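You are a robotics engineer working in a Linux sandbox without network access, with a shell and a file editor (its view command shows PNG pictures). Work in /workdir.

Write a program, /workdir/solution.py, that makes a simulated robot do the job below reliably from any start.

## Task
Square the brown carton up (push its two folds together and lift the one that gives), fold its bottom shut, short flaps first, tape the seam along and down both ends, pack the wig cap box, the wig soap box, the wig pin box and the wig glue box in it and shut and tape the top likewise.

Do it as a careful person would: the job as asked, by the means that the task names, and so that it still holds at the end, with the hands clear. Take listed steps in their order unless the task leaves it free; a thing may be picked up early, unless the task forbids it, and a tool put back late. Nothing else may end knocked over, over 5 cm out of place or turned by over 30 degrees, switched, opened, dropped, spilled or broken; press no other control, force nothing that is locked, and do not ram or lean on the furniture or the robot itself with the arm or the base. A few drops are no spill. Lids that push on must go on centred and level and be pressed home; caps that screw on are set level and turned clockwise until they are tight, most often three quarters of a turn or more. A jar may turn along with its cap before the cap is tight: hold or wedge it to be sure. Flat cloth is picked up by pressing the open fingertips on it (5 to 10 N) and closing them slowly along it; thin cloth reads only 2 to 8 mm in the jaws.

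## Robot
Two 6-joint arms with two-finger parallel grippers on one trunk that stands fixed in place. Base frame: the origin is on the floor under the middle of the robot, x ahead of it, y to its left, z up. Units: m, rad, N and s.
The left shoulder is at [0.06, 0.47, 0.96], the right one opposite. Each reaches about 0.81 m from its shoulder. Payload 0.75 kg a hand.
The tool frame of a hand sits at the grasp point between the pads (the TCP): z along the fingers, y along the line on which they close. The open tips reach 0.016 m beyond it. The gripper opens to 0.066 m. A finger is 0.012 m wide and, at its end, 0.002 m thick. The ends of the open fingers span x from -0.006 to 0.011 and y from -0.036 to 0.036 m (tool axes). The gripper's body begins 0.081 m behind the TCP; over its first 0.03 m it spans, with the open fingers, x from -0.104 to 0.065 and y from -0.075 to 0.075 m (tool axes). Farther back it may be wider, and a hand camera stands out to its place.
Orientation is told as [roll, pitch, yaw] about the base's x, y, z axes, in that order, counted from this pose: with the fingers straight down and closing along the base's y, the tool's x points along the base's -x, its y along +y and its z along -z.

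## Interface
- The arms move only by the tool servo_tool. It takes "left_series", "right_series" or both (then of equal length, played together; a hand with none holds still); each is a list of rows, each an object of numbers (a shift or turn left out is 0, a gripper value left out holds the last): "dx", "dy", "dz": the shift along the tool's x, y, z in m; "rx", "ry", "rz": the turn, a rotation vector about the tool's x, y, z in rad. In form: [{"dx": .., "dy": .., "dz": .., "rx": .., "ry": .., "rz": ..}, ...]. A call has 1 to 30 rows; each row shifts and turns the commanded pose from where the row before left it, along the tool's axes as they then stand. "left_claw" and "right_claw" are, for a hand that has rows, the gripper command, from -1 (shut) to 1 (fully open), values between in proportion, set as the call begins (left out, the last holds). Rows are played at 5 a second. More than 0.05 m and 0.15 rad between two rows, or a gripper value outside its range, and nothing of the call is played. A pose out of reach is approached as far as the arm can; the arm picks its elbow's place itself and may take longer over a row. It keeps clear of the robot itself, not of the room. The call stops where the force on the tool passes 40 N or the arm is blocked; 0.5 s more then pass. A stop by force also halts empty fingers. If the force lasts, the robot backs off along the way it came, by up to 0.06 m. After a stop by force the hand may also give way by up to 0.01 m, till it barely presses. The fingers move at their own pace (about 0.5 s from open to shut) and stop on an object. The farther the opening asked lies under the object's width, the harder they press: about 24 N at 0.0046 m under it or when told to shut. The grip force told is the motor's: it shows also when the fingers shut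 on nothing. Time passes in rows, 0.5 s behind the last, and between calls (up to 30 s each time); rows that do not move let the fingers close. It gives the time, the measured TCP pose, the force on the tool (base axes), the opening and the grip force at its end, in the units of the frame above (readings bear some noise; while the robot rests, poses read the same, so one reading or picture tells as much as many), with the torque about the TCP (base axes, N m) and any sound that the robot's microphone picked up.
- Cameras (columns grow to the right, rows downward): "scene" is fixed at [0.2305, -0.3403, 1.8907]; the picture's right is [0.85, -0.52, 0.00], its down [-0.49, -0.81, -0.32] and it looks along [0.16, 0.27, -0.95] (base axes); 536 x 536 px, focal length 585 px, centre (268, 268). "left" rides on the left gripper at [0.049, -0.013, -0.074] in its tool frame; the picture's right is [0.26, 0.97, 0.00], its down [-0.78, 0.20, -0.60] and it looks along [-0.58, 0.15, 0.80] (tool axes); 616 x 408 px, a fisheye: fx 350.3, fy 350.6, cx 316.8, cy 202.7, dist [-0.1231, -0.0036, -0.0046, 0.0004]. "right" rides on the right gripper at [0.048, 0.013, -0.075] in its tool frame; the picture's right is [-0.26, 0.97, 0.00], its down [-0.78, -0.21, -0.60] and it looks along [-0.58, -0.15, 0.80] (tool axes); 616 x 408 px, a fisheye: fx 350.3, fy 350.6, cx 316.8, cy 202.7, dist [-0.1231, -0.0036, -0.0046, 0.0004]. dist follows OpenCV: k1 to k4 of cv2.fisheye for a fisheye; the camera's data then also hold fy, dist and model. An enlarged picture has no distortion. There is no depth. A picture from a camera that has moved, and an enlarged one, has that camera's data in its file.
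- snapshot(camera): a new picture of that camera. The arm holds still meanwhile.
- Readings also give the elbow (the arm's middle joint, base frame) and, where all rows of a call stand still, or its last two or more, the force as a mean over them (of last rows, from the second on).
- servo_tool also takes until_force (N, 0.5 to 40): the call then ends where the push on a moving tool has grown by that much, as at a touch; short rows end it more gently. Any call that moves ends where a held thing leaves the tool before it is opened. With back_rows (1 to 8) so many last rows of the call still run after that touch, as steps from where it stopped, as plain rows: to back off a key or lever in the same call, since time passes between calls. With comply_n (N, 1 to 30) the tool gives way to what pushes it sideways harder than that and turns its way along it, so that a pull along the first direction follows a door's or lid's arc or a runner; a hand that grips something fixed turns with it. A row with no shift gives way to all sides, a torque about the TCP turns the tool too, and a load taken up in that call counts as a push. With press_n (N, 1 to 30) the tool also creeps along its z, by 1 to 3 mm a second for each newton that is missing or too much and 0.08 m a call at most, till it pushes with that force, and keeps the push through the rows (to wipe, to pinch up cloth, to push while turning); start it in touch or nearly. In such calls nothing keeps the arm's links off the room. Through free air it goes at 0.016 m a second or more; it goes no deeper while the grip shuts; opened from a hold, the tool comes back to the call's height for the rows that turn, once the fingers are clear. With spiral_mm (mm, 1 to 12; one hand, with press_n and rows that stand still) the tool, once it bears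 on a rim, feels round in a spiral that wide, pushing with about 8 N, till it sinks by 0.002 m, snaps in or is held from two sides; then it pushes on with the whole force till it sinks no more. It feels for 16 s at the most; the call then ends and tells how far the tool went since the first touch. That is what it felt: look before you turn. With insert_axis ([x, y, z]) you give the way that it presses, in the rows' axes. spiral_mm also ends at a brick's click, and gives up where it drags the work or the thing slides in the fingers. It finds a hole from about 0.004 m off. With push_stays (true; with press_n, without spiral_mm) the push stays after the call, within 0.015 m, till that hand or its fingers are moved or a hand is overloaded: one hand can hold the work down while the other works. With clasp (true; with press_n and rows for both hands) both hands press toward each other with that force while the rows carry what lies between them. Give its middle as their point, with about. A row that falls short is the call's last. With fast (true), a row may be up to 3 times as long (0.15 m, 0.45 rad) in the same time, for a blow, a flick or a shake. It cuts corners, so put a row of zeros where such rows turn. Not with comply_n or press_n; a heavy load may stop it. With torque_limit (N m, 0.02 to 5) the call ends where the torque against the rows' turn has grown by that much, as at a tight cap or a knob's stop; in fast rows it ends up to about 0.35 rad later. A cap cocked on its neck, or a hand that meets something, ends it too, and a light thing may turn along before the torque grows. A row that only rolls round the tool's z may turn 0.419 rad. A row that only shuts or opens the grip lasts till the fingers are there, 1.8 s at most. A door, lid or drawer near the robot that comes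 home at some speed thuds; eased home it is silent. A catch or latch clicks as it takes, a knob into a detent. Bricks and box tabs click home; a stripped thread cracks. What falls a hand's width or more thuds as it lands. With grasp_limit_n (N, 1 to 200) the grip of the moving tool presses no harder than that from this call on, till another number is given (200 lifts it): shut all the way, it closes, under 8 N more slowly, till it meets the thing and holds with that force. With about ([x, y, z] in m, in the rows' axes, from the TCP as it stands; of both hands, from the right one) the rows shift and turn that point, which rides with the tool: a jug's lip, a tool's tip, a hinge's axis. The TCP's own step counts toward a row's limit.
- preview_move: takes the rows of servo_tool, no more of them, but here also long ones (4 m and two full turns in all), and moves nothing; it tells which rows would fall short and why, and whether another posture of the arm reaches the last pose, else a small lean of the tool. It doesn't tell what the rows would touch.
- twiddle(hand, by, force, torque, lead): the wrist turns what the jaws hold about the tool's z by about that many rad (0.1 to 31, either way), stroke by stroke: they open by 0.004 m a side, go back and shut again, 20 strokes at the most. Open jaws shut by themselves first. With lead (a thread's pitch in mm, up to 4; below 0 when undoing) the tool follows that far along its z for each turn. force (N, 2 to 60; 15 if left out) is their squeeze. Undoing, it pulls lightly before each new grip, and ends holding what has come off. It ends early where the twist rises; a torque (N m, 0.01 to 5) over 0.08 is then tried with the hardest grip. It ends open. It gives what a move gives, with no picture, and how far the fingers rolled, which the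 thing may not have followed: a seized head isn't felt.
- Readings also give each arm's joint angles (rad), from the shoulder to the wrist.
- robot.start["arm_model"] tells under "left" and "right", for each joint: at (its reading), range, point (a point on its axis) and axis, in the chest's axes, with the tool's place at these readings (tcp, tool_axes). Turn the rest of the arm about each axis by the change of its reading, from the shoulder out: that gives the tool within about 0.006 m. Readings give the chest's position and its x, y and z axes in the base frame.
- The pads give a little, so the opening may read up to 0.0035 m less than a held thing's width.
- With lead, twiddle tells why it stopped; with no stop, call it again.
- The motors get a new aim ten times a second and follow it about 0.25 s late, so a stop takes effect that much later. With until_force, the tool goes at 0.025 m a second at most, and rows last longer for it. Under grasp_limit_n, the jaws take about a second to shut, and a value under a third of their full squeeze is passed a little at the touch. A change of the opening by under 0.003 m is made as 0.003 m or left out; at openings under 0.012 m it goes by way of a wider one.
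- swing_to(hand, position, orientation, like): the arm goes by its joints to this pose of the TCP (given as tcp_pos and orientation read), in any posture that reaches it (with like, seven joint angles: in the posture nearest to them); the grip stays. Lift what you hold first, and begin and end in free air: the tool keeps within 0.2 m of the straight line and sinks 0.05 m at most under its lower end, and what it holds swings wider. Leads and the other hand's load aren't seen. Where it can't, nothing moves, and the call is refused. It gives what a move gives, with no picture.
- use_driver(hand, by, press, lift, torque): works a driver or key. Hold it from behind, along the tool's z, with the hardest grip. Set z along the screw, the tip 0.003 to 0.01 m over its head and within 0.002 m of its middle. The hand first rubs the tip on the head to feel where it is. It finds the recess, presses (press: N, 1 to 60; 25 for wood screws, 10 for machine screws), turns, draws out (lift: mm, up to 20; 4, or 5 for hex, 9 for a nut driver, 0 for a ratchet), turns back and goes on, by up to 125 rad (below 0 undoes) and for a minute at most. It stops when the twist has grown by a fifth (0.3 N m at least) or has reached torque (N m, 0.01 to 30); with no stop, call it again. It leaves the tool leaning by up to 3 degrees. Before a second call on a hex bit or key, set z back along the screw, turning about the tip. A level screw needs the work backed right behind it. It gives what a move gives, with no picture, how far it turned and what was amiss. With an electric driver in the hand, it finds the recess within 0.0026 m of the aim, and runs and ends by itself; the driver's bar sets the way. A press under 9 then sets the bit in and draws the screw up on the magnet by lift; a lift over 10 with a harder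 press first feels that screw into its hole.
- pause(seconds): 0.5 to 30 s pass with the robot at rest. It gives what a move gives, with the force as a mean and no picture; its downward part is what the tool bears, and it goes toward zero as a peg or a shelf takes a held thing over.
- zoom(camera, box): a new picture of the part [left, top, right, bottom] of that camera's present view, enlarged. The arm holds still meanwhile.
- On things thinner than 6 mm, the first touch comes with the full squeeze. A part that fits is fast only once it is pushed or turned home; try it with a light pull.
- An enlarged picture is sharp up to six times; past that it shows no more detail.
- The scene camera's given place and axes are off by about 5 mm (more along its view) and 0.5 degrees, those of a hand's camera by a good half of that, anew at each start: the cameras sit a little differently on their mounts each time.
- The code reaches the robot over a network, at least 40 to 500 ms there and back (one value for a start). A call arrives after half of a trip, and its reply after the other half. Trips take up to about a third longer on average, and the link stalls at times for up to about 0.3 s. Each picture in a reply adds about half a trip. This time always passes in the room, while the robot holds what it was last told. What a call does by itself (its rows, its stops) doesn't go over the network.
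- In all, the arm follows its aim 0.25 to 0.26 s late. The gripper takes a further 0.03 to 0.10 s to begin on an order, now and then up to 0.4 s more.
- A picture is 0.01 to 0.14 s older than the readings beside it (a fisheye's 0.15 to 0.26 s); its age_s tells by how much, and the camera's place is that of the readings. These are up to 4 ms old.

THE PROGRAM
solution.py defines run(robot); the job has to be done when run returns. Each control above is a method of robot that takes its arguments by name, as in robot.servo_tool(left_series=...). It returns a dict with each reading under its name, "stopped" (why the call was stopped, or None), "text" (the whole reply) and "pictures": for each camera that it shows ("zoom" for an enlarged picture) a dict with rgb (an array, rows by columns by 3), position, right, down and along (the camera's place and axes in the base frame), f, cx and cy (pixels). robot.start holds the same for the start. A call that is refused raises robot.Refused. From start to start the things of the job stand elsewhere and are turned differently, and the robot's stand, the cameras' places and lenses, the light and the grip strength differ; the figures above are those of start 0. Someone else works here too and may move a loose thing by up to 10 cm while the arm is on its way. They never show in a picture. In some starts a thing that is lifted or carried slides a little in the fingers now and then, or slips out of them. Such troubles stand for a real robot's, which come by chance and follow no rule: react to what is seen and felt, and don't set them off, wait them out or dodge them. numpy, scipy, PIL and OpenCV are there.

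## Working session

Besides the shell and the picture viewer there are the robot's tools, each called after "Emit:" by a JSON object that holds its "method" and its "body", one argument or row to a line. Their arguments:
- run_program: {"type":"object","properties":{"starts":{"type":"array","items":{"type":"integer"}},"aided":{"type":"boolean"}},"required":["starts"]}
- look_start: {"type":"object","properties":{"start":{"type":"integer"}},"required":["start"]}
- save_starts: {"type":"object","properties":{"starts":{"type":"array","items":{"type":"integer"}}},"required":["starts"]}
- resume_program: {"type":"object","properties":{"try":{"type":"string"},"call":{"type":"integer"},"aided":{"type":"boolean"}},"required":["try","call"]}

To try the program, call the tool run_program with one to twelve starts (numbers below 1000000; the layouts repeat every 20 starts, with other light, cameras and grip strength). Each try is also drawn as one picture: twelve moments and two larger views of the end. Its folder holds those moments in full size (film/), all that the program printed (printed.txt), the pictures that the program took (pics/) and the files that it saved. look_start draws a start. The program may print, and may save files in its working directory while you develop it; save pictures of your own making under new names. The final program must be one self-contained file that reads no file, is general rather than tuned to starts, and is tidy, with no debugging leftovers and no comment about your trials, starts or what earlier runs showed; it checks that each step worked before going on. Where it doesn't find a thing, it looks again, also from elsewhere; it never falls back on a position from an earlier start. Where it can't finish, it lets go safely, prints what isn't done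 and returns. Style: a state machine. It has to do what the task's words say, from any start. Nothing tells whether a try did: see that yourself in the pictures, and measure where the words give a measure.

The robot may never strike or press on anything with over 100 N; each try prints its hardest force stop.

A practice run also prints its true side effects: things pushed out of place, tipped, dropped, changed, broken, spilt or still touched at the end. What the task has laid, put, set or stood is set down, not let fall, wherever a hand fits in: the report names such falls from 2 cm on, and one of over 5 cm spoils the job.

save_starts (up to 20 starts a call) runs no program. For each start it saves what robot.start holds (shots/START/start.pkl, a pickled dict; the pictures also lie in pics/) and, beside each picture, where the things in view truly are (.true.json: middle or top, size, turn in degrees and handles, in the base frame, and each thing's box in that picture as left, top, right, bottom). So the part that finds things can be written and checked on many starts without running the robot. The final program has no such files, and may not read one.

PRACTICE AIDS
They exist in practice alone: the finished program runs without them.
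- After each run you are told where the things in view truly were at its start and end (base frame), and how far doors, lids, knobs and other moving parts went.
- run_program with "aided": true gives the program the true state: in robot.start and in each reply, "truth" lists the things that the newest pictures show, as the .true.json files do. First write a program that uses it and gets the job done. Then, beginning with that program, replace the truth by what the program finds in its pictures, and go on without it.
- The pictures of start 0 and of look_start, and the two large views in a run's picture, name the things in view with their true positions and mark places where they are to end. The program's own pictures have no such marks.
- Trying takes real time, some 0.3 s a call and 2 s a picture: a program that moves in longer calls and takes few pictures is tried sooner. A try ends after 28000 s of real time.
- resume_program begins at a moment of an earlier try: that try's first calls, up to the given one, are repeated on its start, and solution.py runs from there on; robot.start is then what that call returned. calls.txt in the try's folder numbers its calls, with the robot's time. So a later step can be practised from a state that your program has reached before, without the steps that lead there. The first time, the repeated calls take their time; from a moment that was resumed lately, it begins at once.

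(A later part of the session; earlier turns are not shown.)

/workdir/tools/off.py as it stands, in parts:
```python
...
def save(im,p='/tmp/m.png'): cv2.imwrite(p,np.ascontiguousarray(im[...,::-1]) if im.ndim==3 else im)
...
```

```bash
cd /workdir; cat src/r_pack.py; cat src/s_job.py
```

```text
# ---------------------------------------------------------------- turning the carton over and packing it

CLASP, CLASP_SPAN = 8.0, 0.052
SLOTS = dict(zip(BOXES, ((0.0, 0.0), (0.067, 0.0), (-0.065, 0.0), (0.0, 0.034))))
FLOOR = CARD - HEIGHT / 2
SPREAD, GENTLE = rad(-35), 10


def box_hold(size, lean, roll):
    """The tool in the frame of a box (x across it, y along it), leaning toward the box's -y and rolled toward its -x."""
    R = rot(Y, -roll) @ rot(X, lean) @ aim(-Z, -X)
    return tip_pose(np.array([0, 0.008, size[2] / 2 - 0.014]), R)


def box_rim(size):
    return np.array([(i, j, h) for i in (-1, 1) for j in (-1, 0, 1) for h in (-1, 1)]) * size / 2


class Packer(Taper):

    def shift_carton(self, place, heading):
        """Take the standing carton by two opposite corners, each between the open fingers of a hand, and slide it to a place."""
        k = self.carton
        lag = rad(5) + np.clip(0.15 * (heading - k.heading()), -rad(3), rad(3))
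        goal = pose([place[0], place[1], k.T[2, 3]], rot(Z, heading + lag))
        self.maybe += [k.at(blend(k.T, goal, 0.5)), k.at(goal)]
        stops = [(k, 0.03)] + [(k.at(blend(k.T, goal, share)), 0) for share in np.linspace(0, 1, 5)] + [(k.at(goal), 0.03)]
        height = np.clip(TABLE + 0.075 - k.T[2, 3], -0.02, 0.025)
        scene = [([], state.blocks()) for state, _ in stops]

        def contact(hand, state, out, slant, bearing, spin):
            side = np.clip(bearing - state.heading(), rad(25), rad(68))
            inward = -SIDE[hand] * np.array([np.cos(side), np.sin(side), 0])
            between = SIDE[hand] * np.array([HALF - 0.028 * np.sin(side), WIDTH / 2 + CARD - 0.028 * np.cos(side), 0]) + height * Z
            fingers = inward * np.cos(slant) - Z * np.sin(slant)
            R = aim(fingers, np.cross(Z, fingers)) @ rot(Z, spin)
            return state.T @ tip_pose(between - out * inward, R, 0.005 * np.sign(inward @ R[:, 0]))

        ways = {}
        for hand in HANDS:
            keys = [(slant, bearing, spin) for slant in (30, 40, 50) for bearing in (60, 80) for spin in (0, 180)]
            options = [(key, ((key[0] - 40) / 20) ** 2, [contact(hand, *stop, *rad(key)) for stop in stops]) for key in keys]
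            ways[hand] = choose(hand, options, hand_balls(hand, 0.06), self.fixed(), lambda key: scene, self.body[hand].joints)
        for way in ways.values():
            self.enter(way, 0.06)
        squeeze = [unit((b[:3, 3] - a[:3, 3]) * [1, 1, 0]) * 3.0 for a, b in zip(ways["left"].path, ways["right"].path)]
        self.body.move(0.05, push={hand: SIDE[hand] * squeeze[1] for hand in HANDS}, **{hand: way.path[1] for hand, way in ways.items()})
        self.check("clasped")
        self.body.move(0.08, push={hand: SIDE[hand] * np.array(squeeze[2:-1]) for hand in HANDS}, **{hand: way.path[2:-1] for hand, way in ways.items()})
        self.check("slid")
        self.body.move(0.08, push={hand: 0 * Z for hand in HANDS}, **{hand: way.path[-1] for hand, way in ways.items()})
        self.carton = k.at(goal @ pose(R=rot(Z, -lag)))

    def tip_over(self, place):
        """Clasp the long walls and give the taped carton a quarter turn, on its way from upside down to upright.

        The left fingertips bear head-on, so that they grip and drive; the right one bears aslant, so that it slides.
        """
        k = self.carton
        across, middle = k.T[:3, 1], np.array([0, 0, -0.016])
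        turns, lifts = rad([0, 0, 0, 15, 30, 45, 60, 75, 90, 90, 90]), [0, 0, 0.012, 0.018, 0.02, 0.02, 0.02, 0.02, 0.016, 0, 0]

        def stages(sense):
            return [(k.on_table(k.T[:3, :3] @ rot(Y, sense * turn), k.T[:2, 3] + (place - k.T[:2, 3]) * turn / turns[-1], lift), sense * turn, out)
                    for turn, lift, out in zip(turns, lifts, [0.025] + [0] * 9 + [0.025])]

        def contact(state, hand, R, out):
            edge = 0.005 * np.sign(-SIDE[hand] * across @ R[:, 0])
            return tip_pose(apply(state.T, middle + SIDE[hand] * (WIDTH / 2 + CARD + out) * Y), R, edge)

        def driver(turn, slant, begin):
            fingers = -across * np.cos(slant) - Z * np.sin(slant)
            return rot(across, turn - begin) @ aim(fingers, np.cross(Z, fingers))

        def prop(turn, slant, aside, spin):
            fingers = rot(Z, aside) @ across * np.cos(slant) - Z * np.sin(slant)
            return aim(fingers, np.cross(Z, fingers)) @ rot(Z, spin)

        def plan(hand, axes, width, keys, stops):
            scene = [([], state.blocks()) for state, _, _ in stops]
            options = [(key, cost, [contact(state, hand, axes(turn, *rad(key)), out) for state, turn, out in stops]) for key, cost in keys]
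            return choose(hand, options, hand_balls(hand, width), self.fixed(), lambda key: scene, self.body[hand].joints)

        stops = {sense: stages(sense) for sense in (1, -1) if sense * k.T[2, 0] < 0.5}
        drivers = {sense: plan("left", driver, CLASP_SPAN, [((8, sense * begin), 0) for begin in (60, 75, 90)], stops[sense]) for sense in stops}
        sense = min(drivers, key=lambda sense: drivers[sense].cost)
        props = [((slant, aside, spin), ((slant - 40) / 25) ** 2 + (aside / 20) ** 2) for slant in (35, 45, 55) for aside in (0, -12, -24) for spin in (0, 180)]
        ways = {"left": drivers[sense], "right": plan("right", prop, 0.0, props, stops[sense])}
        self.enter(ways["left"], CLASP_SPAN)
        self.enter(ways["right"], 0.0)
        turned = stops[sense][-1][0]
        self.maybe.append(turned if k.stands() else turned.flipped().facing(SEAM))

        def run(speed, stretch, push=None):
            self.body.move(speed, push=push, **{hand: way.path[stretch] for hand, way in ways.items()})
            self.check(str(stretch))

        run(0.04, 1, {hand: -SIDE[hand] * CLASP * across for hand in HANDS})
        run(0.1, slice(2, -2))
        run(0.04, -2)
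        run(0.08, -1, {hand: 0 * Z for hand in HANDS})
        self.carton = self.maybe[-1]

    def spread_flaps(self):
        """Bend both long flaps outward, to make room for the hand."""
        k = self.carton
        ways = {}
        for hand, angle in (("right", k.flaps[4]), ("left", k.flaps[6])):
            inside = np.minimum((WIDTH / 2 - FLAP * np.sin(angle) - 0.014, FLAP * np.cos(max(angle, 0)) - 0.014), (0.045, 0.05))
            stations = np.array([(inside[0] - 0.005, 0.115), inside, (0.085, 0.048), (0.115, 0.035), (0.13, 0.012), (0.132, 0.11)])
            tips = [np.array([0, SIDE[hand] * y, HEIGHT / 2 + z]) for y, z in stations]
            options = [((out, along, spin), ((out - 20) / 20) ** 2 + (along / 40) ** 2,
                        [k.T @ tip_pose(tip, rot(X, -SIDE[hand] * rad(out)) @ rot(Y, rad(along)) @ DOWN @ rot(Z, rad(spin))) for tip in tips])
                       for out in (15, 25) for along in (-30, -15, 0) for spin in (90, 270)]
            mate = [arm_blocks("right", q, 0) for q in ways["right"].q] if ways else [[]] * len(stations)
            scene = [(k.blocks(but=[("front", "upper"), ("back", "upper")]) + blocks, []) for blocks in mate]
            ways[hand] = choose(hand, options, hand_balls(hand, 0), self.fixed(), lambda key: scene, self.body[hand].joints)
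        for way in ways.values():
            self.enter(way, 0.0)
        self.body.move(0.1, **{hand: way.path[1] for hand, way in ways.items()})
        self.check("inside")
        self.body.move(0.07, **{hand: way.path[2:5] for hand, way in ways.items()})
        self.check("spread")
        self.body.move(0.12, **{hand: way.path[5] for hand, way in ways.items()})
        self.carton = k.folded(("front", "back"), SPREAD)

    def pick_box(self, name):
        """Take a box by its long sides, with the fingers no farther apart than its neighbours allow, and lift it."""
        (T, half), arm = self.things[name], self.body["right"]
        size, neighbours = 2 * half[[1, 0, 2]], [self.things[box] for box in BOXES if box != name and box in self.things]
        beside = distances(apply(T, SIGNS * [0.015, half[1], 0]), neighbours).min()
        width = min(size[0] + np.clip(beside - 0.004, 0.008, 0.022), JAW)
        options = [((lean, roll), ((lean - 18) / 15) ** 2 + (roll / 12) ** 2,
                    [shifted(T @ pose(R=rot(Z, turn)) @ box_hold(size, rad(lean), rad(roll)), rise * Z) for rise in (0.06, 0)])
                   for turn in rad([90, -90]) for lean in (18, 26, 34) for roll in (-22, -15, -8, 0, 8, 15, 22)]
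        trunk = [(T, half + 0.008) for T, half in TRUNK]
        self.pick = choose("right", options, hand_balls("right", width), trunk + self.carton.blocks(), None, arm.joints)
        self.enter(self.pick, width)
        self.body.move(0.08, right=shifted(self.pick.path[1], 0.026 * Z))
        self.body.settle("right", tries=1)
        if not self.stays(name, "right"):
            raise Trouble("the %s has been moved" % name)
        self.fumbled.add(name)
        self.body.move(0.05, right=self.pick.path[1])
        if arm.miss()[2] > 0.006:
            raise Trouble("the fingers have come down on the %s" % name)
        self.bcheck(name, "down")
        self.body.grip(rows=5, limit=GENTLE, right=0.0)
        if not size[0] - 0.007 < arm.width < size[0] / np.cos(rad(self.pick.key[1])) + 0.006:
            self.body.grip(rows=2, right=width)
            raise Trouble("the fingers aren't on the long sides of the %s" % name)
        del self.things[name]
        self.size, corners = size, box_rim(size)
        self.loads["right"] = np.c_[apply(inv(box_hold(size, rad(self.pick.key[0]), 0)), corners - 0.006 * np.sign(corners)), np.full(len(corners), 0.006)]
        self.body.move(0.12, right=self.pick.path[0])
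        self.bcheck(name, "lifted")

    def release_box(self):
        self.body.grip(rows=2, right=self.body["right"].width + 0.012)
        self.loads["right"] = NO_LOAD

    def return_box(self):
        """Set the held box down where it was taken."""
        self.enter(self.pick)
        self.body.move(0.06, right=shifted(self.pick.path[1], 0.002 * Z))
        self.release_box()
        self.body.move(0.12, right=self.pick.path[0])

    def stow_box(self, name):
        """Lower the held box into the middle of the carton, move it over to its place and let go once it has swung level there."""
        size, (slot, level), k, pick = self.size, SLOTS[name], self.carton, self.pick
        aside = min(WIDTH / 2 - size[1] / 2 - 0.011, 0.018)
        roll = np.sign(slot) * rad(22)

        def held(x, y, z, lean, roll=0.0, swung=False):
            hold = box_hold(size, rad(lean if swung else pick.key[0]), 0)
            R = box_hold(size, rad(lean), roll)[:3, :3] @ hold[:3, :3].T
            return k.T @ pose([x, y, FLOOR + z - (box_rim(size) @ R[2]).min()], R) @ hold

        def lowering(lean, more):
            inside = [held(0, aside, 0.07, lean + more / 4), held(slot * 0.9, aside, 0.045, lean, roll)] if slot else [held(0, aside, level + 0.035, lean + more / 6)]
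            return [held(0, 0, 0.185, lean + more), held(0, aside / 2, 0.12, lean + more * 0.7)] + inside + [held(slot, aside, level + 0.004, lean, roll, True)]

        options = [((lean, more), ((lean - pick.key[0]) / 12) ** 2 + (more / 15) ** 2, lowering(lean, more)) for lean in (10, 14, 18, 22, 26) for more in (0, 8, 16)]
        scene = [(k.blocks(), [])] * len(options[0][2])
        way = choose("right", options, hand_balls("right", size[0]), self.fixed(), lambda key: scene, self.body["right"].joints, 0.012)
        self.enter(way)
        self.bcheck(name, "over")
        self.body.move(0.1, right=way.path[1:-1])
        self.bcheck(name, "in")
        if np.linalg.norm(self.body["right"].miss()) > 0.012:
            raise Trouble("the %s has caught on the carton" % name)
        self.body.move(0.06, right=way.path[-1])
        self.bcheck(name, "low")
        self.release_box()
        self.fumbled.discard(name)
        self.bcheck(name, "let go")
        self.body.move(0.15, right=way.path[-2::-1])
        self.bcheck(name, "out")

    def lies_inside(self, name):
        """Whether a look from above shows a box in the carton."""
        k = self.carton
        self.watch("right", k.T[:3, 3], [(0, -0.04, 0.3), (-0.03, -0.07, 0.3), (0, -0.1, 0.28)])
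        if not self.found(name, [Colours(view) for view in self.views("right")], TRAY_FLOOR + SLOTS[name][1]):
            return False
        inside = distances(self.things[name][0][:3, 3], [(k.T, np.array([LENGTH, WIDTH, 2 * HEIGHT]) / 2)]) < 0
        if inside:
            del self.things[name]
        return inside


# ---------------------------------------------------------------- the job as a state machine

TAPING, PACKING = ((0.39, 0.105), SEAM, (0.018, rad(9))), ((0.39, 0.0), rad(3), (0.02, rad(6)))
PATIENCE = {"survey": 2, "look": 45, "drag": 3, "square_up": 6, "stand_up": 3, "shift": 7, "short_flaps": 4, "tuck_in": 3, "long_flaps": 4,
            "fetch": 5, "tape": 3, "put_back": 6, "inspect": 6, "turn_over": 6, "spread": 4, "pack": 10, "count": 10,
            "set_down": 4, "retreat": 12}


class Job(Packer):
    """Each state is a method that does one step and names the next state; a step that fails leads to "retreat"."""

    def __init__(self, robot):
        super().__init__(robot)
        self.taped, self.unpacked, self.visits = 0, list(BOXES), Counter()
        self.state, self.cramped, self.gun_astray = "survey", False, False

    def may(self, state):
        return self.visits[state, self.taped] < PATIENCE[state]

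    def run(self):
        trouble = None
        while self.state != "done" and self.may(self.state):
            state = self.state
            self.visits[state, self.taped] += 1
            self.entering(state)
            try:
                self.state = getattr(self, state)() or "look"
            except (Trouble, self.robot.Refused) as error:
                trouble, self.cramped, self.state = error, isinstance(error, Cramped), "retreat"
                self.note("TROUBLE", error)
        if self.state != "done":
            self.give_up(trouble)

    def give_up(self, trouble):
        """Put down what is held, take the hands clear and tell what is left to do."""
        for step in (self.retreat, self.set_down, self.put_back, self.clear_hands):
            try:
                step()
            except (Trouble, self.robot.Refused) as error:
                trouble = error
        left = ["shutting and taping the bottom"][self.taped:] + ["packing the " + name for name in self.unpacked]
        left += ["shutting and taping the top"] * (self.taped < 2) + ["putting the tape gun back"] * self.gun_astray
        print("Stopped before %r (last trouble: %s). Not done: %s." % (self.state, trouble, ", ".join(left)))

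    def clear_hands(self):
        for hand in HANDS:
            if self.carton and not self.holds(hand):
                self.park(hand)

    def station(self):
        """The place and heading at which the standing carton is to be worked on next, and how far off it may be."""
        place, heading, slack = PACKING if self.carton.floored() and self.unpacked else TAPING
        return self.free_place(place, heading), heading, np.array(slack) / (2 if self.cramped else 1)

    def next_step(self):
        """The state that the carton, as last seen, calls for."""
        k = self.carton
        if abs(k.T[2, 1]) > 0.9:
            if k.corner < rad(12) and self.flat_shift().any() and self.may("drag"):
                return "drag"
            return "square_up" if k.corner < rad(76) else "stand_up"
        if not k.stands():
            return "turn_over"
        if self.taped == 2:
            return "done"
        place, heading, slack = self.station()
        if ((np.linalg.norm(k.T[:2, 3] - place), abs(k.heading() - heading)) > slack).any() and self.may("shift"):
            return "shift"
        if self.taped and not k.floored():
            return "turn_over"
        long, short = k.flaps[[4, 6]], k.flaps[[5, 7]]
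        if k.floored() and self.unpacked:
            return "spread" if long.max() > rad(-22) and self.may("spread") else "pack"
        if long.min() > rad(33):
            return "fetch"
        tucks, folds = self.visits["tuck_in", self.taped], self.visits["long_flaps", self.taped]
        level = short.min() > rad(83 if tucks < 2 else 74)
        if long.max() > rad(43) or level and (folds <= tucks or not self.may("tuck_in")):
            return "long_flaps"
        if long.max() > rad(14):
            return "spread"
        return "tuck_in" if short.min() > rad(35) else "short_flaps"

    # ---- the states

    def survey(self):
        self.take_stock()

    def look(self):
        self.find_carton()
        state, self.cramped = self.next_step(), False
        return state

    def drag(self):
        self.drag_flat()

    def square_up(self):
        self.square(self.visits["square_up", 0] - 1)

    def stand_up(self):
        self.turn_up(self.free_place(*TAPING[:2]))

    def shift(self):
        self.shift_carton(*self.station()[:2])

    def short_flaps(self):
        self.fold(SHORT)

    def tuck_in(self):
        self.tuck(30 if self.visits["tuck_in", self.taped] > 1 else 18)

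    def long_flaps(self):
        self.fold(LONG)

    def fetch(self):
        self.gun_astray |= GUN not in self.things
        self.search(GUN)
        if not self.gun_astray:
            self.gun_home = self.things[GUN][0]
        self.fetch_gun()
        self.gun_astray = True
        self.measure_gun()
        if abs(self.pivot - PIVOT) > rad(14) or abs(self.pinch[0] - CHOKED[0]) > 0.018:
            raise Trouble("the gun sits badly in the fingers")
        return "put_back" if self.taped == 2 else "tape"

    def tape(self):
        self.lay_tape()
        return "put_back"

    def put_back(self):
        if self.holds("left"):
            with suppress(Trouble):
                self.measure_gun()
            self.return_gun()
            self.search(GUN)
            far, turn = gap(self.things[GUN][0], self.gun_home)
            self.gun_astray = bool(far > 0.025 or turn > rad(18))
        return "inspect"

    def inspect(self):
        views = self.find_carton(FACING_ENDS)
        shares = tape_shares(views, self.carton) * self.carton.stands()
        ends = 0.8 if self.visits["tape", self.taped] < 2 else 0.55
        self.note("tape", shares)
        if shares[1] > 0.4:
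            self.carton, self.maybe = self.carton.folded(WALLS, np.pi / 2), []
            if shares.min() < ends:
                shares = tape_shares(views + self.view_ends(), self.carton)
                self.note("tape again", shares)
        if (shares > (ends, 0.85, ends)).all():
            self.taped = 2 if self.carton.floored() else 1
        return "fetch" if self.taped == 2 and self.gun_astray else self.next_step()

    def turn_over(self):
        self.tip_over(self.free_place(*TAPING[:2]) + [0.01, 0])

    def spread(self):
        self.spread_flaps()

    def pack(self):
        name = self.unpacked[0]
        self.search(name)
        self.pick_box(name)
        self.stow_box(name)
        return "count"

    def count(self):
        """Glare can hide a box in the carton, so one that was let go inside also counts if it shows nowhere outside."""
        name = self.unpacked[0]
        if self.lies_inside(name) or (name not in self.fumbled and not self.shows(name)):
            self.unpacked.remove(name)
        self.follow_carton("left")
        return self.next_step() if self.unpacked else "look"

    def set_down(self):
        if self.holds("right"):
            self.return_box()

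    def retreat(self):
        if self.carton is None:
            return "survey"
        self.body.ease(*HANDS)
        boxed = self.holds("right")
        for hand in HANDS:
            if self.holds(hand) and self.body[hand].width < 0.014:
                self.loads[hand] = NO_LOAD
            self.draw_back(hand)
        if self.holds("left"):
            return "put_back"
        return "set_down" if self.holds("right") else "count" if boxed else "look"


def run(robot):
    Job(robot).run()
```

```bash
cd /workdir && tail -80 runs/113_start116/printed.txt | cut -c1-220; ls runs/113_start116 runs/113_start116/pics | tail -40
```

```text
Stopped before 'pack' (last trouble: the wig glue box isn't to be seen). Not done: packing the wig glue box, shutting and taping the top.
END pack 1 1
547_left.json
547_left.png
548_right.json
548_right.png
552_right.json
552_right.png
556_right.json
556_right.png
560_right.json
560_right.png
564_right.json
564_right.png
574_left.json
574_left.png
575_right.json
575_right.png
579_right.json
579_right.png
583_right.json
583_right.png
587_right.json
587_right.png
591_right.json
591_right.png
600_left.json
600_left.png
601_right.json
601_right.png
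605_right.json
605_right.png
610_right.json
610_right.png
614_right.json
614_right.png
618_right.json
618_right.png
627_left.json
627_left.png
628_right.json
628_right.png
```

```bash
cd /workdir && ls runs/113_start116; cat tools/sum.sh; cat exp/x1.py; bash tools/sum.sh 113 | cut -c1-260
```

```text
calls.txt
ck_0.pkl
ck_101.pkl
ck_110.pkl
ck_117.pkl
ck_125.pkl
ck_134.pkl
ck_143.pkl
ck_150.pkl
ck_181.pkl
ck_210.pkl
ck_235.pkl
ck_242.pkl
ck_252.pkl
ck_261.pkl
ck_269.pkl
ck_278.pkl
ck_285.pkl
ck_294.pkl
ck_302.pkl
ck_309.pkl
ck_328.pkl
ck_334.pkl
ck_354.pkl
ck_360.pkl
ck_381.pkl
ck_387.pkl
ck_408.pkl
ck_422.pkl
ck_438.pkl
ck_441.pkl
ck_448.pkl
ck_464.pkl
ck_467.pkl
ck_474.pkl
ck_490.pkl
ck_493.pkl
ck_500.pkl
ck_51.pkl
ck_516.pkl
ck_519.pkl
ck_526.pkl
ck_542.pkl
ck_545.pkl
ck_552.pkl
ck_568.pkl
ck_571.pkl
ck_58.pkl
ck_78.pkl
ck_85.pkl
ck_93.pkl
film
film.png
hist.pkl
log.txt
pics
printed.txt
solution.py
v_058_look.pkl
v_085_look.pkl
v_101_look.pkl
v_117_look.pkl
v_134_look.pkl
v_150_look.pkl
v_154_tape.pkl
v_159_tape.pkl
v_181_held.pkl
v_220_held.pkl
v_235_tape.pkl
v_242_look.pkl
v_261_look.pkl
v_278_look.pkl
v_294_look.pkl
v_309_look.pkl
v_313_cap.pkl
v_318_cap.pkl
v_332_cap.pkl
v_334_look.pkl
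v_339_soap.pkl
v_344_soap.pkl
v_358_soap.pkl
v_360_look.pkl
v_365_pin.pkl
v_371_pin.pkl
v_385_pin.pkl
v_387_look.pkl
v_392_glue.pkl
v_398_glue.pkl
v_412_glue.pkl
v_416_glue.pkl
v_420_glue.pkl
v_422_look.pkl
v_426_glue.pkl
v_430_glue.pkl
v_434_glue.pkl
v_438_glue.pkl
v_448_look.pkl
v_452_glue.pkl
v_456_glue.pkl
v_460_glue.pkl
v_464_glue.pkl
v_474_look.pkl
v_478_glue.pkl
v_482_glue.pkl
v_486_glue.pkl
v_490_glue.pkl
v_500_look.pkl
v_504_glue.pkl
v_508_glue.pkl
v_512_glue.pkl
v_516_glue.pkl
v_526_look.pkl
v_530_glue.pkl
v_534_glue.pkl
v_538_glue.pkl
v_542_glue.pkl
v_552_look.pkl
v_556_glue.pkl
v_560_glue.pkl
v_564_glue.pkl
v_568_glue.pkl
v_578_look.pkl
v_cal.pkl
# sum.sh RUN (e.g. 105): troubles and state chain per start
cd /workdir; for d in runs/$1_start*; do echo "== ${d#runs/}"; grep -h -E "TROUBLE" $d/log.txt | cut -c1-150; grep -h "STATE" $d/log.txt | awk '{printf "%s ", $2}' | sed 's/look //g; s/pack count/P/g; s/fetch tape put_back inspect/T/g; s/short_flaps tuck_in long_flaps/F/g; s/turn_over turn_over shift spread/O/'; grep -h -E "  tape (again )?\[" $d/log.txt | tr -d '\n' | sed 's/  */ /g'; echo; done

== 113_start112
survey square_up stand_up F T O P P P P shift short_flaps tuck_in tuck_in long_flaps T  tape [1. 1. 1.] tape [1. 1. 1.]
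== 113_start113
survey drag square_up stand_up F T O P P P P shift short_flaps tuck_in tuck_in long_flaps T  tape [1. 1. 1.] tape [1. 1. 1.]
== 113_start114
survey drag square_up stand_up F T O P P P P shift F T  tape [1. 1. 1.] tape [1. 1. 1.]
== 113_start115
survey drag square_up stand_up F T O P P P P shift F T  tape [1. 1. 1.] tape [1. 1. 1.]
== 113_start116
    TROUBLE the wig glue box isn't to be seen
    TROUBLE the wig glue box isn't to be seen
    TROUBLE the wig glue box isn't to be seen
    TROUBLE the wig glue box isn't to be seen
    TROUBLE the wig glue box isn't to be seen
    TROUBLE the wig glue box isn't to be seen
survey square_up stand_up F T O P P P P pack retreat pack retreat pack retreat pack retreat pack retreat pack retreat  tape [1. 1. 1.]
== 113_start117
    TROUBLE the wig glue box has been moved
survey drag square_up stand_up F T O P P P pack retreat P shift F T  tape [1. 1. 1.] tape [1. 1. 1.]
== 113_start118
survey drag square_up stand_up F T O P P P P shift F T  tape [1. 1. 1.] tape [1. 1. 1.]
== 113_start119
survey drag square_up stand_up F T O P P P P shift F T  tape [1. 1. 1.] tape [1. 1. 1.]
== 113_start64
    TROUBLE the right fingertip doesn't meet its fold
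survey drag square_up retreat square_up stand_up F T O P P P P shift F T  tape [1. 1. 1.] tape [1. 1. 1.]
== 113_start83
    TROUBLE the wig pin box has been moved
    TROUBLE a move was stopped: stopped (right hand): the held thing left the tool; the commanded pose is now the measured one
    TROUBLE a move was stopped: stopped (right hand): the held thing left the tool; the commanded pose is now the measured one
survey drag square_up stand_up F T O P P pack retreat pack retreat count P pack retreat count P shift F T  tape [1. 1. 1.] tape [1. 1. 1.]
== 113_start86
survey drag square_up stand_up F T O P P P P shift F T  tape [1. 1. 1.] tape [1. 1. 1.]
== 113_start97
survey drag square_up stand_up F T O P P P P shift F T  tape [1. 1. 1.] tape [1. 1. 1.]
```

```bash
cd /workdir && cat src/m_survey.py src/g_colours.py
```

```text
# ---------------------------------------------------------------- looking round

LOOKOUTS = np.array([(0.3, -0.5, 2.4, 0.1, 0.6, -0.7), (-0.2, -0.4, 2.5, 0.4, 1.1, -1.1), (-0.2, 0.3, 1.1, 0.3, 1.3, -1.8),
                     (1.2, -0.1, 2.2, -1.1, 1.4, -1.0), (0.8, -0.2, 2.0, -0.9, 0.8, -0.4), (1.2, -0.2, 2.2, -0.7, 0.8, 0.3),
                     (0.8, 0.1, 1.8, 0.1, 1.0, 0.2), (0.2, -0.4, 2.0, 0.0, 1.1, -0.6)])
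PARKED, RAISED, OVERHEAD = ({hand: np.array(offsets) * [1, SIDE[hand], 1] for hand in HANDS} for offsets in (
    ((-0.1, 0.3, 0.31), (-0.03, 0.33, 0.3), (-0.13, 0.33, 0.26)),
    ((-0.12, 0.2, 0.4), (-0.05, 0.24, 0.38), (-0.16, 0.24, 0.34)),
    ((-0.04, 0.07, 0.25), (-0.09, 0.04, 0.25), (0.0, 0.12, 0.23))))


def mirrored(hand, q):
    """A posture of the right arm, as the given arm takes it."""
    s = -SIDE[hand]
    return q * np.array([s, 1, 1, s, 1, s])


def leaning_sheet(points):
    """The block of the leaflet that stands behind the work: the plane with the most spots on it."""
    points = points[distances(points, [block((0.45, -0.45, TABLE + 0.02), (1.05, 0.65, TABLE + 0.3))]) < 0]
    if len(points) < 100:
        return None
    a, b, c = points[np.random.default_rng(0).integers(len(points), size=(3, 300))]
    normals = unit(np.cross(b - a, c - a))
    on = (np.abs(points @ normals.T - (a * normals).sum(1)) < 0.005) & (np.abs(normals[:, 0]) > 0.3)
    points = points[on[:, on.sum(0).argmax()]]
    normal = np.linalg.svd(points - points.mean(0), full_matrices=False)[2][2]
    R = aim(normal, Z)
    left, right = np.percentile(points @ R[:, 0], (1, 99))
    foot = points.mean(0) - R[:, 1] * (points[:, 2].mean() - TABLE) / R[2, 1]
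    middle = foot + R[:, 0] * ((left + right) / 2 - foot @ R[:, 0]) + 0.15 * R[:, 1]
    return pose(middle, R), np.array([(right - left) / 2 + 0.03, 0.15, 0.005])


class Surveyor(Bench):

    def views(self, *hands):
        self.robot.pause(seconds=0.5)
        return [View(self.robot.snapshot(camera=hand)["pictures"][hand], self.body[hand], self.gains[hand], self.arm(other(hand)))
                for hand in hands]

    def calibrate(self):
        """Look over the table from many postures, and find the errors of the arms from what the pictures have in common."""
        self.gains = {hand: np.ones(3, np.float32) for hand in HANDS}
        views = self.views(*HANDS)
        for hand in HANDS:
            for q in mirrored(hand, LOOKOUTS) + [0.25 * (hand == "right"), 0, 0, 0, 0, 0]:
                self.body.swing(hand, q)
                views += self.views(hand)
        sightings = Sightings(views)
        errors, meeting = sightings.fit()
        self.note("calibrated", meeting, len(sightings.pairs), [(e * np.r_[[57.3] * 6, [1000] * 3, [57.3] * 3]).round(2) for e in errors.values()])
        if meeting < 500:
            raise Trouble("the pictures have too little in common to calibrate the arms by")
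        self.body.correct(errors)
        self.mounts = {view.hand: view.mount for view in views}
        self.gains = {hand: white_balance([view for view in views if view.hand == hand]) for hand in HANDS}
        for view in views:
            view.errors, view.T, view.gains = errors[view.hand], view.placed(errors[view.hand]), self.gains[view.hand]
        return views, sightings.points(errors)

    def take_stock(self):
        """Calibrate, and find the leaflet, the things on their trays and, roughly, the flat carton between them."""
        views, points = self.calibrate()
        self.dump("cal", views)
        sheet = leaning_sheet(points)
        self.things = {"leaflet": sheet} if sheet else {}
        colours = [Colours(view) for view in views]
        for name in HALVES:
            if not self.found(name, colours):
                self.search(name)
        self.gun_home = self.things[GUN][0]
        row = np.array([self.things[name][0][:3, 3] for name in BOXES]) * [1, 1, 0]
        along = np.linalg.svd(row - row.mean(0))[2][0]
        self.things["gun tray"] = shifted(self.gun_home, (TABLE + 0.005 - self.gun_home[2, 3]) * Z), np.array([0.17, 0.075, 0.005])
        self.things["order tray"] = pose(row.mean(0) + (TABLE + 0.005) * Z, aim(Z, np.cross(Z, along))), np.array([0.16, 0.075, 0.005])
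        self.carton = Carton(pose(), rad(2)).on_table(LYING, (row.mean(0) + self.gun_home[:3, 3]) / 2)

    def watch(self, hand, target, offsets):
        """Bring a hand's camera to one of some offsets from a point, which then shows between the open fingers."""
        options = [((number, roll), number / 2, [pose(target + offset, aim(-offset, X) @ rot(Z, rad(roll)) @ rot(X, rad(-9))) @ inv(self.mounts[hand])])
                   for number, offset in enumerate(np.array(offsets)) for roll in range(0, 360, 20)]
        self.enter(choose(hand, options, hand_balls(hand, JAW), self.obstacles(hand), None, self.body[hand].joints, 0.05), JAW)

    def park(self, hand, places=PARKED):
        """Take a hand out of the way, to where its camera sees the carton."""
        self.watch(hand, self.carton.T[:3, 3], places[hand])

    def found(self, name, colours, foot=TRAY_FLOOR):
        """Whether a thing shows in some views; its place is then noted."""
        taken = [self.things[GUN]] if name != GUN and GUN in self.things else []
        halves = [HALVES[name]] + [HALVES[name][[0, 2, 1]]] * (name in self.fumbled)
        fits = [(*fit_thing(colours, name, half, spot_thing(colours, name, half, foot, taken)), half) for half in halves]
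        T, quality, _, half = max(fits, key=lambda fit: fit[2])
        self.tcheck(name, T, quality, colours)
        if quality < (0.35 if name == GUN else 0.12) or distances(T[:3, 3], taken) < 0.02:
            return False
        self.things[name] = T, half
        return True

    def shows(self, name):
        """Look for a thing outside of the carton, from above: where it last was, and then all over its side of the table."""
        hand = "left" if name == GUN else "right"
        last = [self.things[name][0][:3, 3]] if name in self.things else []
        for place in last + [np.array([0.43, y * SIDE[hand], TABLE]) for y in (0.3, 0.45, 0.1)]:
            self.watch(hand, place, OVERHEAD[hand] * (1.2 if name == GUN else 1))
            view, = self.views(hand)
            view.hidden += self.carton.blocks() if self.carton else []
            if self.found(name, [Colours(view)]):
                return True
        return False

    def search(self, name):
        if not self.shows(name):
            raise Trouble("the %s isn't to be seen" % name)

    def stays(self, name, hand):
        """Whether a thing, seen from a hand that is about to take it, is still where it was noted; each alarm widens the limits."""
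        T, half = self.things[name]
        colours = [Colours(view) for view in self.views(hand)]
        now, quality, _ = fit_thing(colours, name, half, T)
        self.tcheck(name, now, quality, colours)
        moved = inv(T) @ now
        turn = wrap(np.arctan2(moved[1, 0], moved[0, 0]), np.pi)
        limits = np.array([0.02 if name == GUN else 0.009, 0.008, rad(8)]) * (1 + self.alarms[name] / 2)
        there = quality > 0.1 and (np.abs([*moved[:2, 3], turn]) < limits).all()
        self.alarms[name] += not there
        return there

    def find_carton(self, first=PARKED):
        """Look at the carton from both sides, and from higher up if need be; gives the views."""
        for places in (first, RAISED):
            for hand in HANDS:
                self.park(hand, places)
            views = self.views(*HANDS)
            edges, fits = [Edges(view) for view in views], []
            guesses = [self.carton] + [guess for guess in self.maybe if guess is not self.carton]
            for reach, turn in ((0.03, rad(15)), (0.12, rad(36))):
                fits += [fit_carton(edges, guess, reach, turn) for guess in guesses]
                best = max(fits, key=lambda fit: fit[1])[0]
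                if clearness(edges, best) > 0.085:
                    break
            self.kcheck(views, best, clearness(edges, best), fits)
            if clearness(edges, best) > 0.05:
                self.carton, self.maybe = best, [best]
                return views
        raise Trouble("the carton isn't to be seen")

    def follow_carton(self, hand):
        """Check with one parked hand that the carton still stands where it was seen."""
        edges = [Edges(view) for view in self.views(hand)]
        k = fit_carton(edges, self.carton, 0.02, rad(9))[0]
        self.kcheck([e.view for e in edges], k, clearness(edges, k), [])
        if clearness(edges, k) < 0.06 or gap(k.T, self.carton.T)[0] > 0.008:
            self.find_carton()


# ---------------------------------------------------------------- finding things by their colours

GUN = "red tape gun"
BOXES = {"wig cap box": (0.1, 0.052, 0.034), "wig soap box": (0.085, 0.055, 0.032),
         "wig pin box": (0.075, 0.045, 0.028), "wig glue box": (0.09, 0.036, 0.03)}
TRAY_FLOOR = TABLE + 0.004
HALVES = {GUN: np.array([0.1535, 0.0625, 0.029]), **{name: np.array(size) / 2 for name, size in BOXES.items()}}
HANDLE = np.concatenate([SIGNS * half for half in ((60, 7, 13), (57, 10, 13), (57, 7, 16))]) / 1000 + [-0.0935, -0.0175, 0]
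HUB = np.array([(37 + 37 * np.cos(a), 9 + 37 * np.sin(a), 27) for a in np.arange(20) * np.pi / 10]) / 1000


def over(value, softness=0.05):
    return np.clip(value / softness + 0.5, 0, 1)


def filled(mark):
    """A mark with its patches filled in, so that a label counts with the colour round it."""
    mark = mark.astype(np.float32)
    for patch in cv2.findContours((mark > 0.6).astype(np.uint8), cv2.RETR_EXTERNAL, cv2.CHAIN_APPROX_SIMPLE)[0]:
        if cv2.contourArea(patch) > 100:
            cv2.fillConvexPoly(mark, cv2.convexHull(patch), 1)
    return mark


class Colours:
    """How far each pixel of a view shows wood or card, the robot, tape, or the colour that marks one of the things."""

    def __init__(self, view):
        self.view, self.free = view, view.free().astype(np.float32)
        raw = blur(view.rgb.astype(np.float32), 0.7)
        red, green, blue = (np.log(raw * view.gains + 6) - np.log(WOOD + 6)).transpose(2, 0, 1)
        red = np.where(raw[..., 0] > 245, np.maximum(red, green), red)
        r, b = red - green, blue - green
        lit = over(raw.max(2) - 30, 15) * self.free
        self.marks = {name: lit * mark for name, mark in zip([GUN, *BOXES], (
            over(r - 0.25) * over(b + 0.15) * over(0.75 * r - b),
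            over(r - 0.08) * over(b - 0.18) * over(b - 0.75 * r) * over(r + 0.28 - b),
            over(-0.38 - r) * over(b - 0.05) * over(raw.max(2) - 70, 20),
            over(r + 0.15) * over(b - 0.55) * over(b - r - 0.33),
            filled(over(np.interp(raw[..., 1], (200, 250), (-0.25, -0.03)) - b) * over(0.01 - 0.18 * b - r))))}
        self.warmth = blur(r - b / 4, 1.3).astype(np.float32)
        self.orange = lit * over(-0.2 - b) * (1 - self.marks["wig glue box"])
        self.plain = lit * over(0.12 - np.abs(r)) * over(0.17 - np.abs(b))
        self.dark = np.maximum(1 - lit, over(100 - raw.max(2), 30) * over(b - 0.12) * (1 - sum(self.marks.values()).clip(0, 1)))
        self.glare = over(raw[..., 0] - 238, 12) * over(raw[..., 1] - 222, 12)

    def weights(self, name):
        """How much each pixel speaks for lying within the outline of a thing."""
        own = self.marks[name]
        if name == GUN:
            return (own - 0.6 * (1 - own) * (1 - self.dark) * (1 - self.orange)).astype(np.float32)
        kin = self.marks["wig glue box"] * (name == "wig pin box")
        others = (sum(self.marks.values()) - own - kin).clip(0, 1)
        return (0.6 * own + (1 - self.dark) * (1 - self.glare * (1 - own)) * (0.4 - 1.1 * self.plain - 0.7 * others)).astype(np.float32)


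class Cover:
    """Sums of a view's weights within outlines."""

    def __init__(self, picture, name):
        self.view = picture.view
        self.sums = np.pad(np.cumsum(np.dstack([picture.weights(name), picture.free]), 1), ((0, 0), (1, 0), (0, 0)))

    def within(self, points):
        """The sum within the outline of a convex solid, and the number of its pixels."""
        ring = self.view.outline(points)
        if not len(ring):
            return np.zeros(2)
        ring = np.clip(ring + [0.5, 0], 0, np.array(self.sums.shape[1::-1]) - 1)
        total = np.diff(ring[:, 1]) @ read_out(self.sums, (ring[None, 1:] + ring[None, :-1]) / 2)[0]
        return total * np.sign(np.diff(ring[:, 1]) @ (ring[1:, 0] + ring[:-1, 0]))


def solids(name, T, half, eye):
    """The convex parts of a thing that show its colour to an eye."""
    if name != GUN:
        return [apply(T, SIGNS * half)]
    return [apply(T, part) for part in [HANDLE] + [HUB] * bool((eye - apply(T, HUB[0])) @ T[:3, 2] > 0)]


def covered(covers, name, T, half):
    """The weights within a thing's outlines in some views, and the number of these pixels."""
    return sum((cover.within(part) for cover in covers for part in solids(name, T, half, cover.view.T[:3, 3])), np.zeros(2))


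def plan_places(z, step):
    x, y = np.meshgrid(np.arange(0.12, 0.9, step), np.arange(-0.7, 0.8, step), indexing="ij")
    return np.stack([x, y, np.full(x.shape, z)], -1)


def spot_thing(colours, name, half, foot, taken, step=0.004):
    """Where a thing that rests at some height roughly is, going by a plan of its colour outside of some blocks."""
    places = plan_places(foot + 2 * half[2], step)
    votes = seen = 0
    for picture in colours:
        view = picture.view
        weight = ((view.T[2, 3] - TABLE) / ((places - view.T[:3, 3]) ** 2).sum(-1)) ** 2
        mark, shown = read_out(np.dstack([picture.marks[name], 1 - picture.dark]).astype(np.float32), view.pixels(places)).transpose(2, 0, 1)
        votes, seen = votes + weight * mark, seen + weight * shown
    plan, found = (votes / (seen + 1) * (distances(places, taken) > 0.01)).astype(np.float32), []
    for heading in rad(np.arange(0, 360 if name == GUN else 180, 10)):
        shape = np.zeros((81, 81), np.float32)
        for part in solids(name, pose(R=rot(Z, heading)), half, Z):
            cv2.fillConvexPoly(shape, cv2.convexHull(np.round(part[:, 1::-1] / step + 40).astype(np.int32)), 1)
        match = cv2.filter2D(plan, -1, shape / shape.sum())
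        found.append((match.max(), pose(places.reshape(-1, 3)[match.argmax()] - half[2] * Z, rot(Z, heading))))
    return max(found, key=lambda top: top[0])[1]


def fit_thing(colours, name, half, guess):
    """The pose near a guess, at its height, in which a thing fits some views best; how well it does, and its weight in all."""
    covers = [Cover(picture, name) for picture in colours]

    def made(values):
        return pose(guess[:3, 3] + [values[0], values[1], 0], rot(Z, values[2]) @ guess[:3, :3])

    def score(values):
        return covered(covers, name, made(values), half)[0]

    covers = [cover for cover in covers if covered([cover], name, guess, half)[1] > 100]
    tries = sorted((shift + turn * Z for shift in grid(0.03, 0.015) for turn in rad([0] if name == GUN else range(-60, 91, 30))), key=score)
    T = made(max((climb(score, values, np.array([0.008, 0.008, rad(8)]), 5) for values in tries[-3:]), key=lambda fit: fit[1])[0])
    weight, pixels = covered(covers, name, T, half)
    return T, weight / (pixels + 300), weight
```

```bash
cd /workdir && grep -n "STATE" runs/113_start116/log.txt | sed -n '24,50p'; awk '/STATE pack/{c++} c>=4' runs/113_start116/log.txt | head -60 | cut -c1-200; ls runs/113_start116/pics | grep png | tr '\n' ' ' | cut -c1-3000
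```

```text
220:STATE look [302 t672]
226:STATE pack [309 t681]
242:STATE count [328 t719]
247:STATE pack [334 t727]
263:STATE count [354 t764]
268:STATE pack [360 t771]
284:STATE count [381 t812]
289:STATE pack [387 t819]
305:STATE count [408 t858]
316:STATE pack [422 t875]
330:STATE retreat [438 t897]
331:STATE look [441 t902]
337:STATE pack [448 t909]
351:STATE retreat [464 t933]
352:STATE look [467 t938]
358:STATE pack [474 t945]
372:STATE retreat [490 t968]
373:STATE look [493 t974]
379:STATE pack [500 t980]
393:STATE retreat [516 t1004]
394:STATE look [519 t1010]
400:STATE pack [526 t1016]
414:STATE retreat [542 t1040]
415:STATE look [545 t1046]
421:STATE pack [552 t1052]
435:STATE retreat [568 t1076]
436:STATE look [571 t1081]
STATE pack [387 t819]
    right (0, 240) cost 0.2 gap 52 graze inf [ 0.7   0.5   1.37 -0.41  1.12 -1.42] [ 0.7   0.5   1.37 -0.41  1.12 -1.42]
    travel right 1.0 3
  FOUND wig glue box 532,-154,759 y104 q0.76 | true 530,-152,759 y-76.0 t0
    right (34, 0) cost 2.2 gap 25 graze inf [ 0.39  0.84  1.13  0.65  1.16 -1.69] [ 0.39  0.95  1.14  0.68  1.07 -1.76]
    travel right 1.4 2
  FOUND wig glue box 532,-152,759 y104 q0.58 | true 530,-152,759 y-76.0 t0
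  [399 t840] down L m -2,0,3 w66 R m -1,-1,-1 w57 |  in carton 132,-163,-33 in tool 4,0,14 yaw -76.0 tilt 0
  [401 t844] lifted L m -2,0,3 w66 R m 0,-2,0 w35 |  in carton 130,-165,28 in tool 4,3,14 yaw -76.0 tilt 0
    right (22, 0) cost 1.4 gap 13 graze inf [ 0.88  0.59  1.06  0.29  1.23 -0.85] [ 0.9   0.8   1.21  0.34  0.88 -0.95]
    travel right 1.9 3
  [404 t851] over L m -2,0,3 w66 R m 0,0,0 w35 |  in carton -5,1,171 in tool 4,3,14 yaw -85.0 tilt 12
  [405 t853] in L m -2,0,3 w66 R m -1,-1,-1 w35 |  in carton -4,20,44 in tool 5,3,14 yaw -85.0 tilt 13
  [406 t855] low L m -2,0,3 w66 R m -1,1,0 w35 |  in carton -4,22,8 in tool 4,3,14 yaw -85.0 tilt 10
  [407 t856] let go L m -2,0,3 w66 R m -1,0,-1 w47 |  in carton -3,20,1 in tool 8,2,18 yaw -85.0 tilt 0
  [408 t858] out L m -2,0,3 w66 R m 0,0,0 w47 |  in carton -3,20,1 in tool 49,4,169 yaw -85.0 tilt 0
STATE count [408 t858]
    right (0, 180) cost 0.4 gap 102 graze inf [ 1.08  0.4   1.28 -0.4   1.14 -2.17] [ 1.08  0.4   1.28 -0.4   1.14 -2.17]
    travel right 0.5 2
  FOUND wig glue box 380,18,793 y95 q0.10 | true 378,18,793 y-85.0 t0
    right (0, 260) cost 0.2 gap 118 graze inf [ 0.53  0.1   2.02 -0.35  0.97 -1.21] [ 0.53  0.1   2.02 -0.35  0.97 -1.21]
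    travel right 0.5 2
  FOUND wig glue box 150,-670,759 y30 q0.00 | true 378,18,793 y-85.0 t0
    right (0, 280) cost 0.1 gap 188 graze inf [ 0.07  0.06  2.05 -0.24  1.   -1.41] [ 0.07  0.06  2.05 -0.24  1.   -1.41]
    travel right 0.5 2
  FOUND wig glue box 544,-477,759 y7 q0.14 | true 378,18,793 y-85.0 t0
  SEEN 383,1,792 az5 ez 0,0,10 co88 fl -35,-2,-34,-1 q0.12  | true 382,1,792 az6 ez 0,0,10 co88 fl -38,0,-34,0
STATE pack [422 t875]
    right (0, 280) cost 0.1 gap 135 graze inf [-0.01  0.37  1.53 -0.21  1.19 -1.54] [-0.01  0.37  1.53 -0.21  1.19 -1.54]
    travel right 0.5 2
  FOUND wig glue box 150,-670,759 y30 q0.00 | true 378,18,793 y-85.0 t0
    right (0, 280) cost 0.1 gap 124 graze inf [ 0.48  0.18  1.89 -0.22  1.13 -1.03] [ 0.48  0.18  1.89 -0.22  1.13 -1.03]
    travel right 0.5 2
  FOUND wig glue box 150,-670,759 y30 q0.00 | true 378,18,793 y-85.0 t0
    right (0, 300) cost 0.1 gap 129 graze inf [ 0.03  0.15  1.92 -0.15  1.17 -1.19] [ 0.03  0.15  1.92 -0.15  1.17 -1.19]
    travel right 0.5 2
  FOUND wig glue box 150,-670,759 y30 q0.00 | true 378,18,793 y-85.0 t0
    right (2, 80) cost 1.8 gap 44 graze inf [0.3  0.46 1.86 1.2  1.03 0.63] [0.3  0.46 1.86 1.2  1.03 0.63]
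    travel right 0.5 2
  FOUND wig glue box 150,-670,759 y30 q0.00 | true 378,18,793 y-85.0 t0
    TROUBLE the wig glue box isn't to be seen
STATE retreat [438 t897]
STATE look [441 t902]
    left (0, 300) cost 0.1 gap 159 graze inf [-0.16 -0.19  2.31 -1.3   1.26 -0.28] [-0.16 -0.19  2.31 -1.3   1.26 -0.28]
    travel left 0.5 2
    right (0, 80) cost 0.1 gap 143 graze inf [ 0.15 -0.27  2.45  1.45  1.16  0.48] [ 0.15 -0.27  2.45  1.45  1.16  0.48]
    travel right 0.5 2
  SEEN 384,1,792 az5 ez 0,0,10 co88 fl -38,-1,-34,2 q0.11 378 | true 382,1,792 az6 ez 0,0,10 co88 fl -38,0,-34,0
STATE pack [448 t909]
    right (0, 120) cost 0.2 gap 126 graze inf [-0.45  0.38  1.74  0.9   1.14  0.96] [-0.45  0.38  1.74  0.9   1.14  0.96]
    travel right 0.5 2
  FOUND wig glue box 150,-670,759 y30 q0.00 | true 378,18,793 y-85.0 t0
    right (0, 80) cost 0.1 gap 155 graze inf [-0.06  0.17  2.12  0.9   1.05  0.5 ] [-0.06  0.17  2.12  0.9   1.05  0.5 ]
    travel right 0.5 2
  FOUND wig glue box 150,-670,759 y30 q0.00 | true 378,18,793 y-85.0 t0
    right (0, 100) cost 0.0 gap 136 graze inf [-0.52  0.21  2.09  0.83  1.2   0.5 ] [-0.52  0.21  2.09  0.83  1.2   0.5 ]
    travel right 0.5 2
  FOUND wig glue box 150,-670,759 y30 q0.00 | true 378,18,793 y-85.0 t0
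    right (2, 80) cost 1.2 gap 47 graze inf [0.3  0.46 1.86 1.2  1.03 0.63] [0.3  0.46 1.86 1.2  1.03 0.63]
    travel right 0.5 2
000_left.png 000_right.png 000_scene.png 002_left.png 003_right.png 007_left.png 010_left.png 014_left.png 018_left.png 021_left.png 025_left.png 029_left.png 032_left.png 036_right.png 039_right.png 043_right.png 047_right.png 051_right.png 054_right.png 058_right.png 062_right.png 070_left.png 071_right.png 104_left.png 105_right.png 123_left.png 124_right.png 141_left.png 142_right.png 160_left.png 161_right.png 178_left.png 179_right.png 183_left.png 189_left.png 208_right.png 213_right.png 250_right.png 254_right.png 271_left.png 277_left.png 278_right.png 298_left.png 299_right.png 316_left.png 317_right.png 333_left.png 334_right.png 349_left.png 350_right.png 354_right.png 359_right.png 374_right.png 376_left.png 381_right.png 387_right.png 401_right.png 403_left.png 409_right.png 415_right.png 429_right.png 432_left.png 437_right.png 443_right.png 458_right.png 462_right.png 466_right.png 468_left.png 472_right.png 476_right.png 480_right.png 484_right.png 494_left.png 495_right.png 499_right.png 503_right.png 507_right.png 511_right.png 520_left.png 521_right.png 525_right.png 530_right.png 534_right.png 538_right.png 547_left.png 548_right.png 552_right.png 556_right.png 560_right.png 564_right.png 574_left.png 575_right.png 579_right.png 583_right.png 587_right.png 591_right.png 600_left.png 601_right.png 605_right.png 610_right.png 614_right.png 618_right.png 627_left.png 628_right.png 
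```

```bash
cd /workdir && python3 -c "
from PIL import Image
ims=[Image.open('runs/113_start116/pics/%s.png'%n) for n in ('437_right','458_right','462_right','466_right')]
W,H=ims[0].size
o=Image.new('RGB',(2*W,2*H))
for i,m in enumerate(ims): o.paste(m,((i%2)*W,(i//2)*H))
o.save('/tmp/a116.png')"
```

```text
(no output)
```

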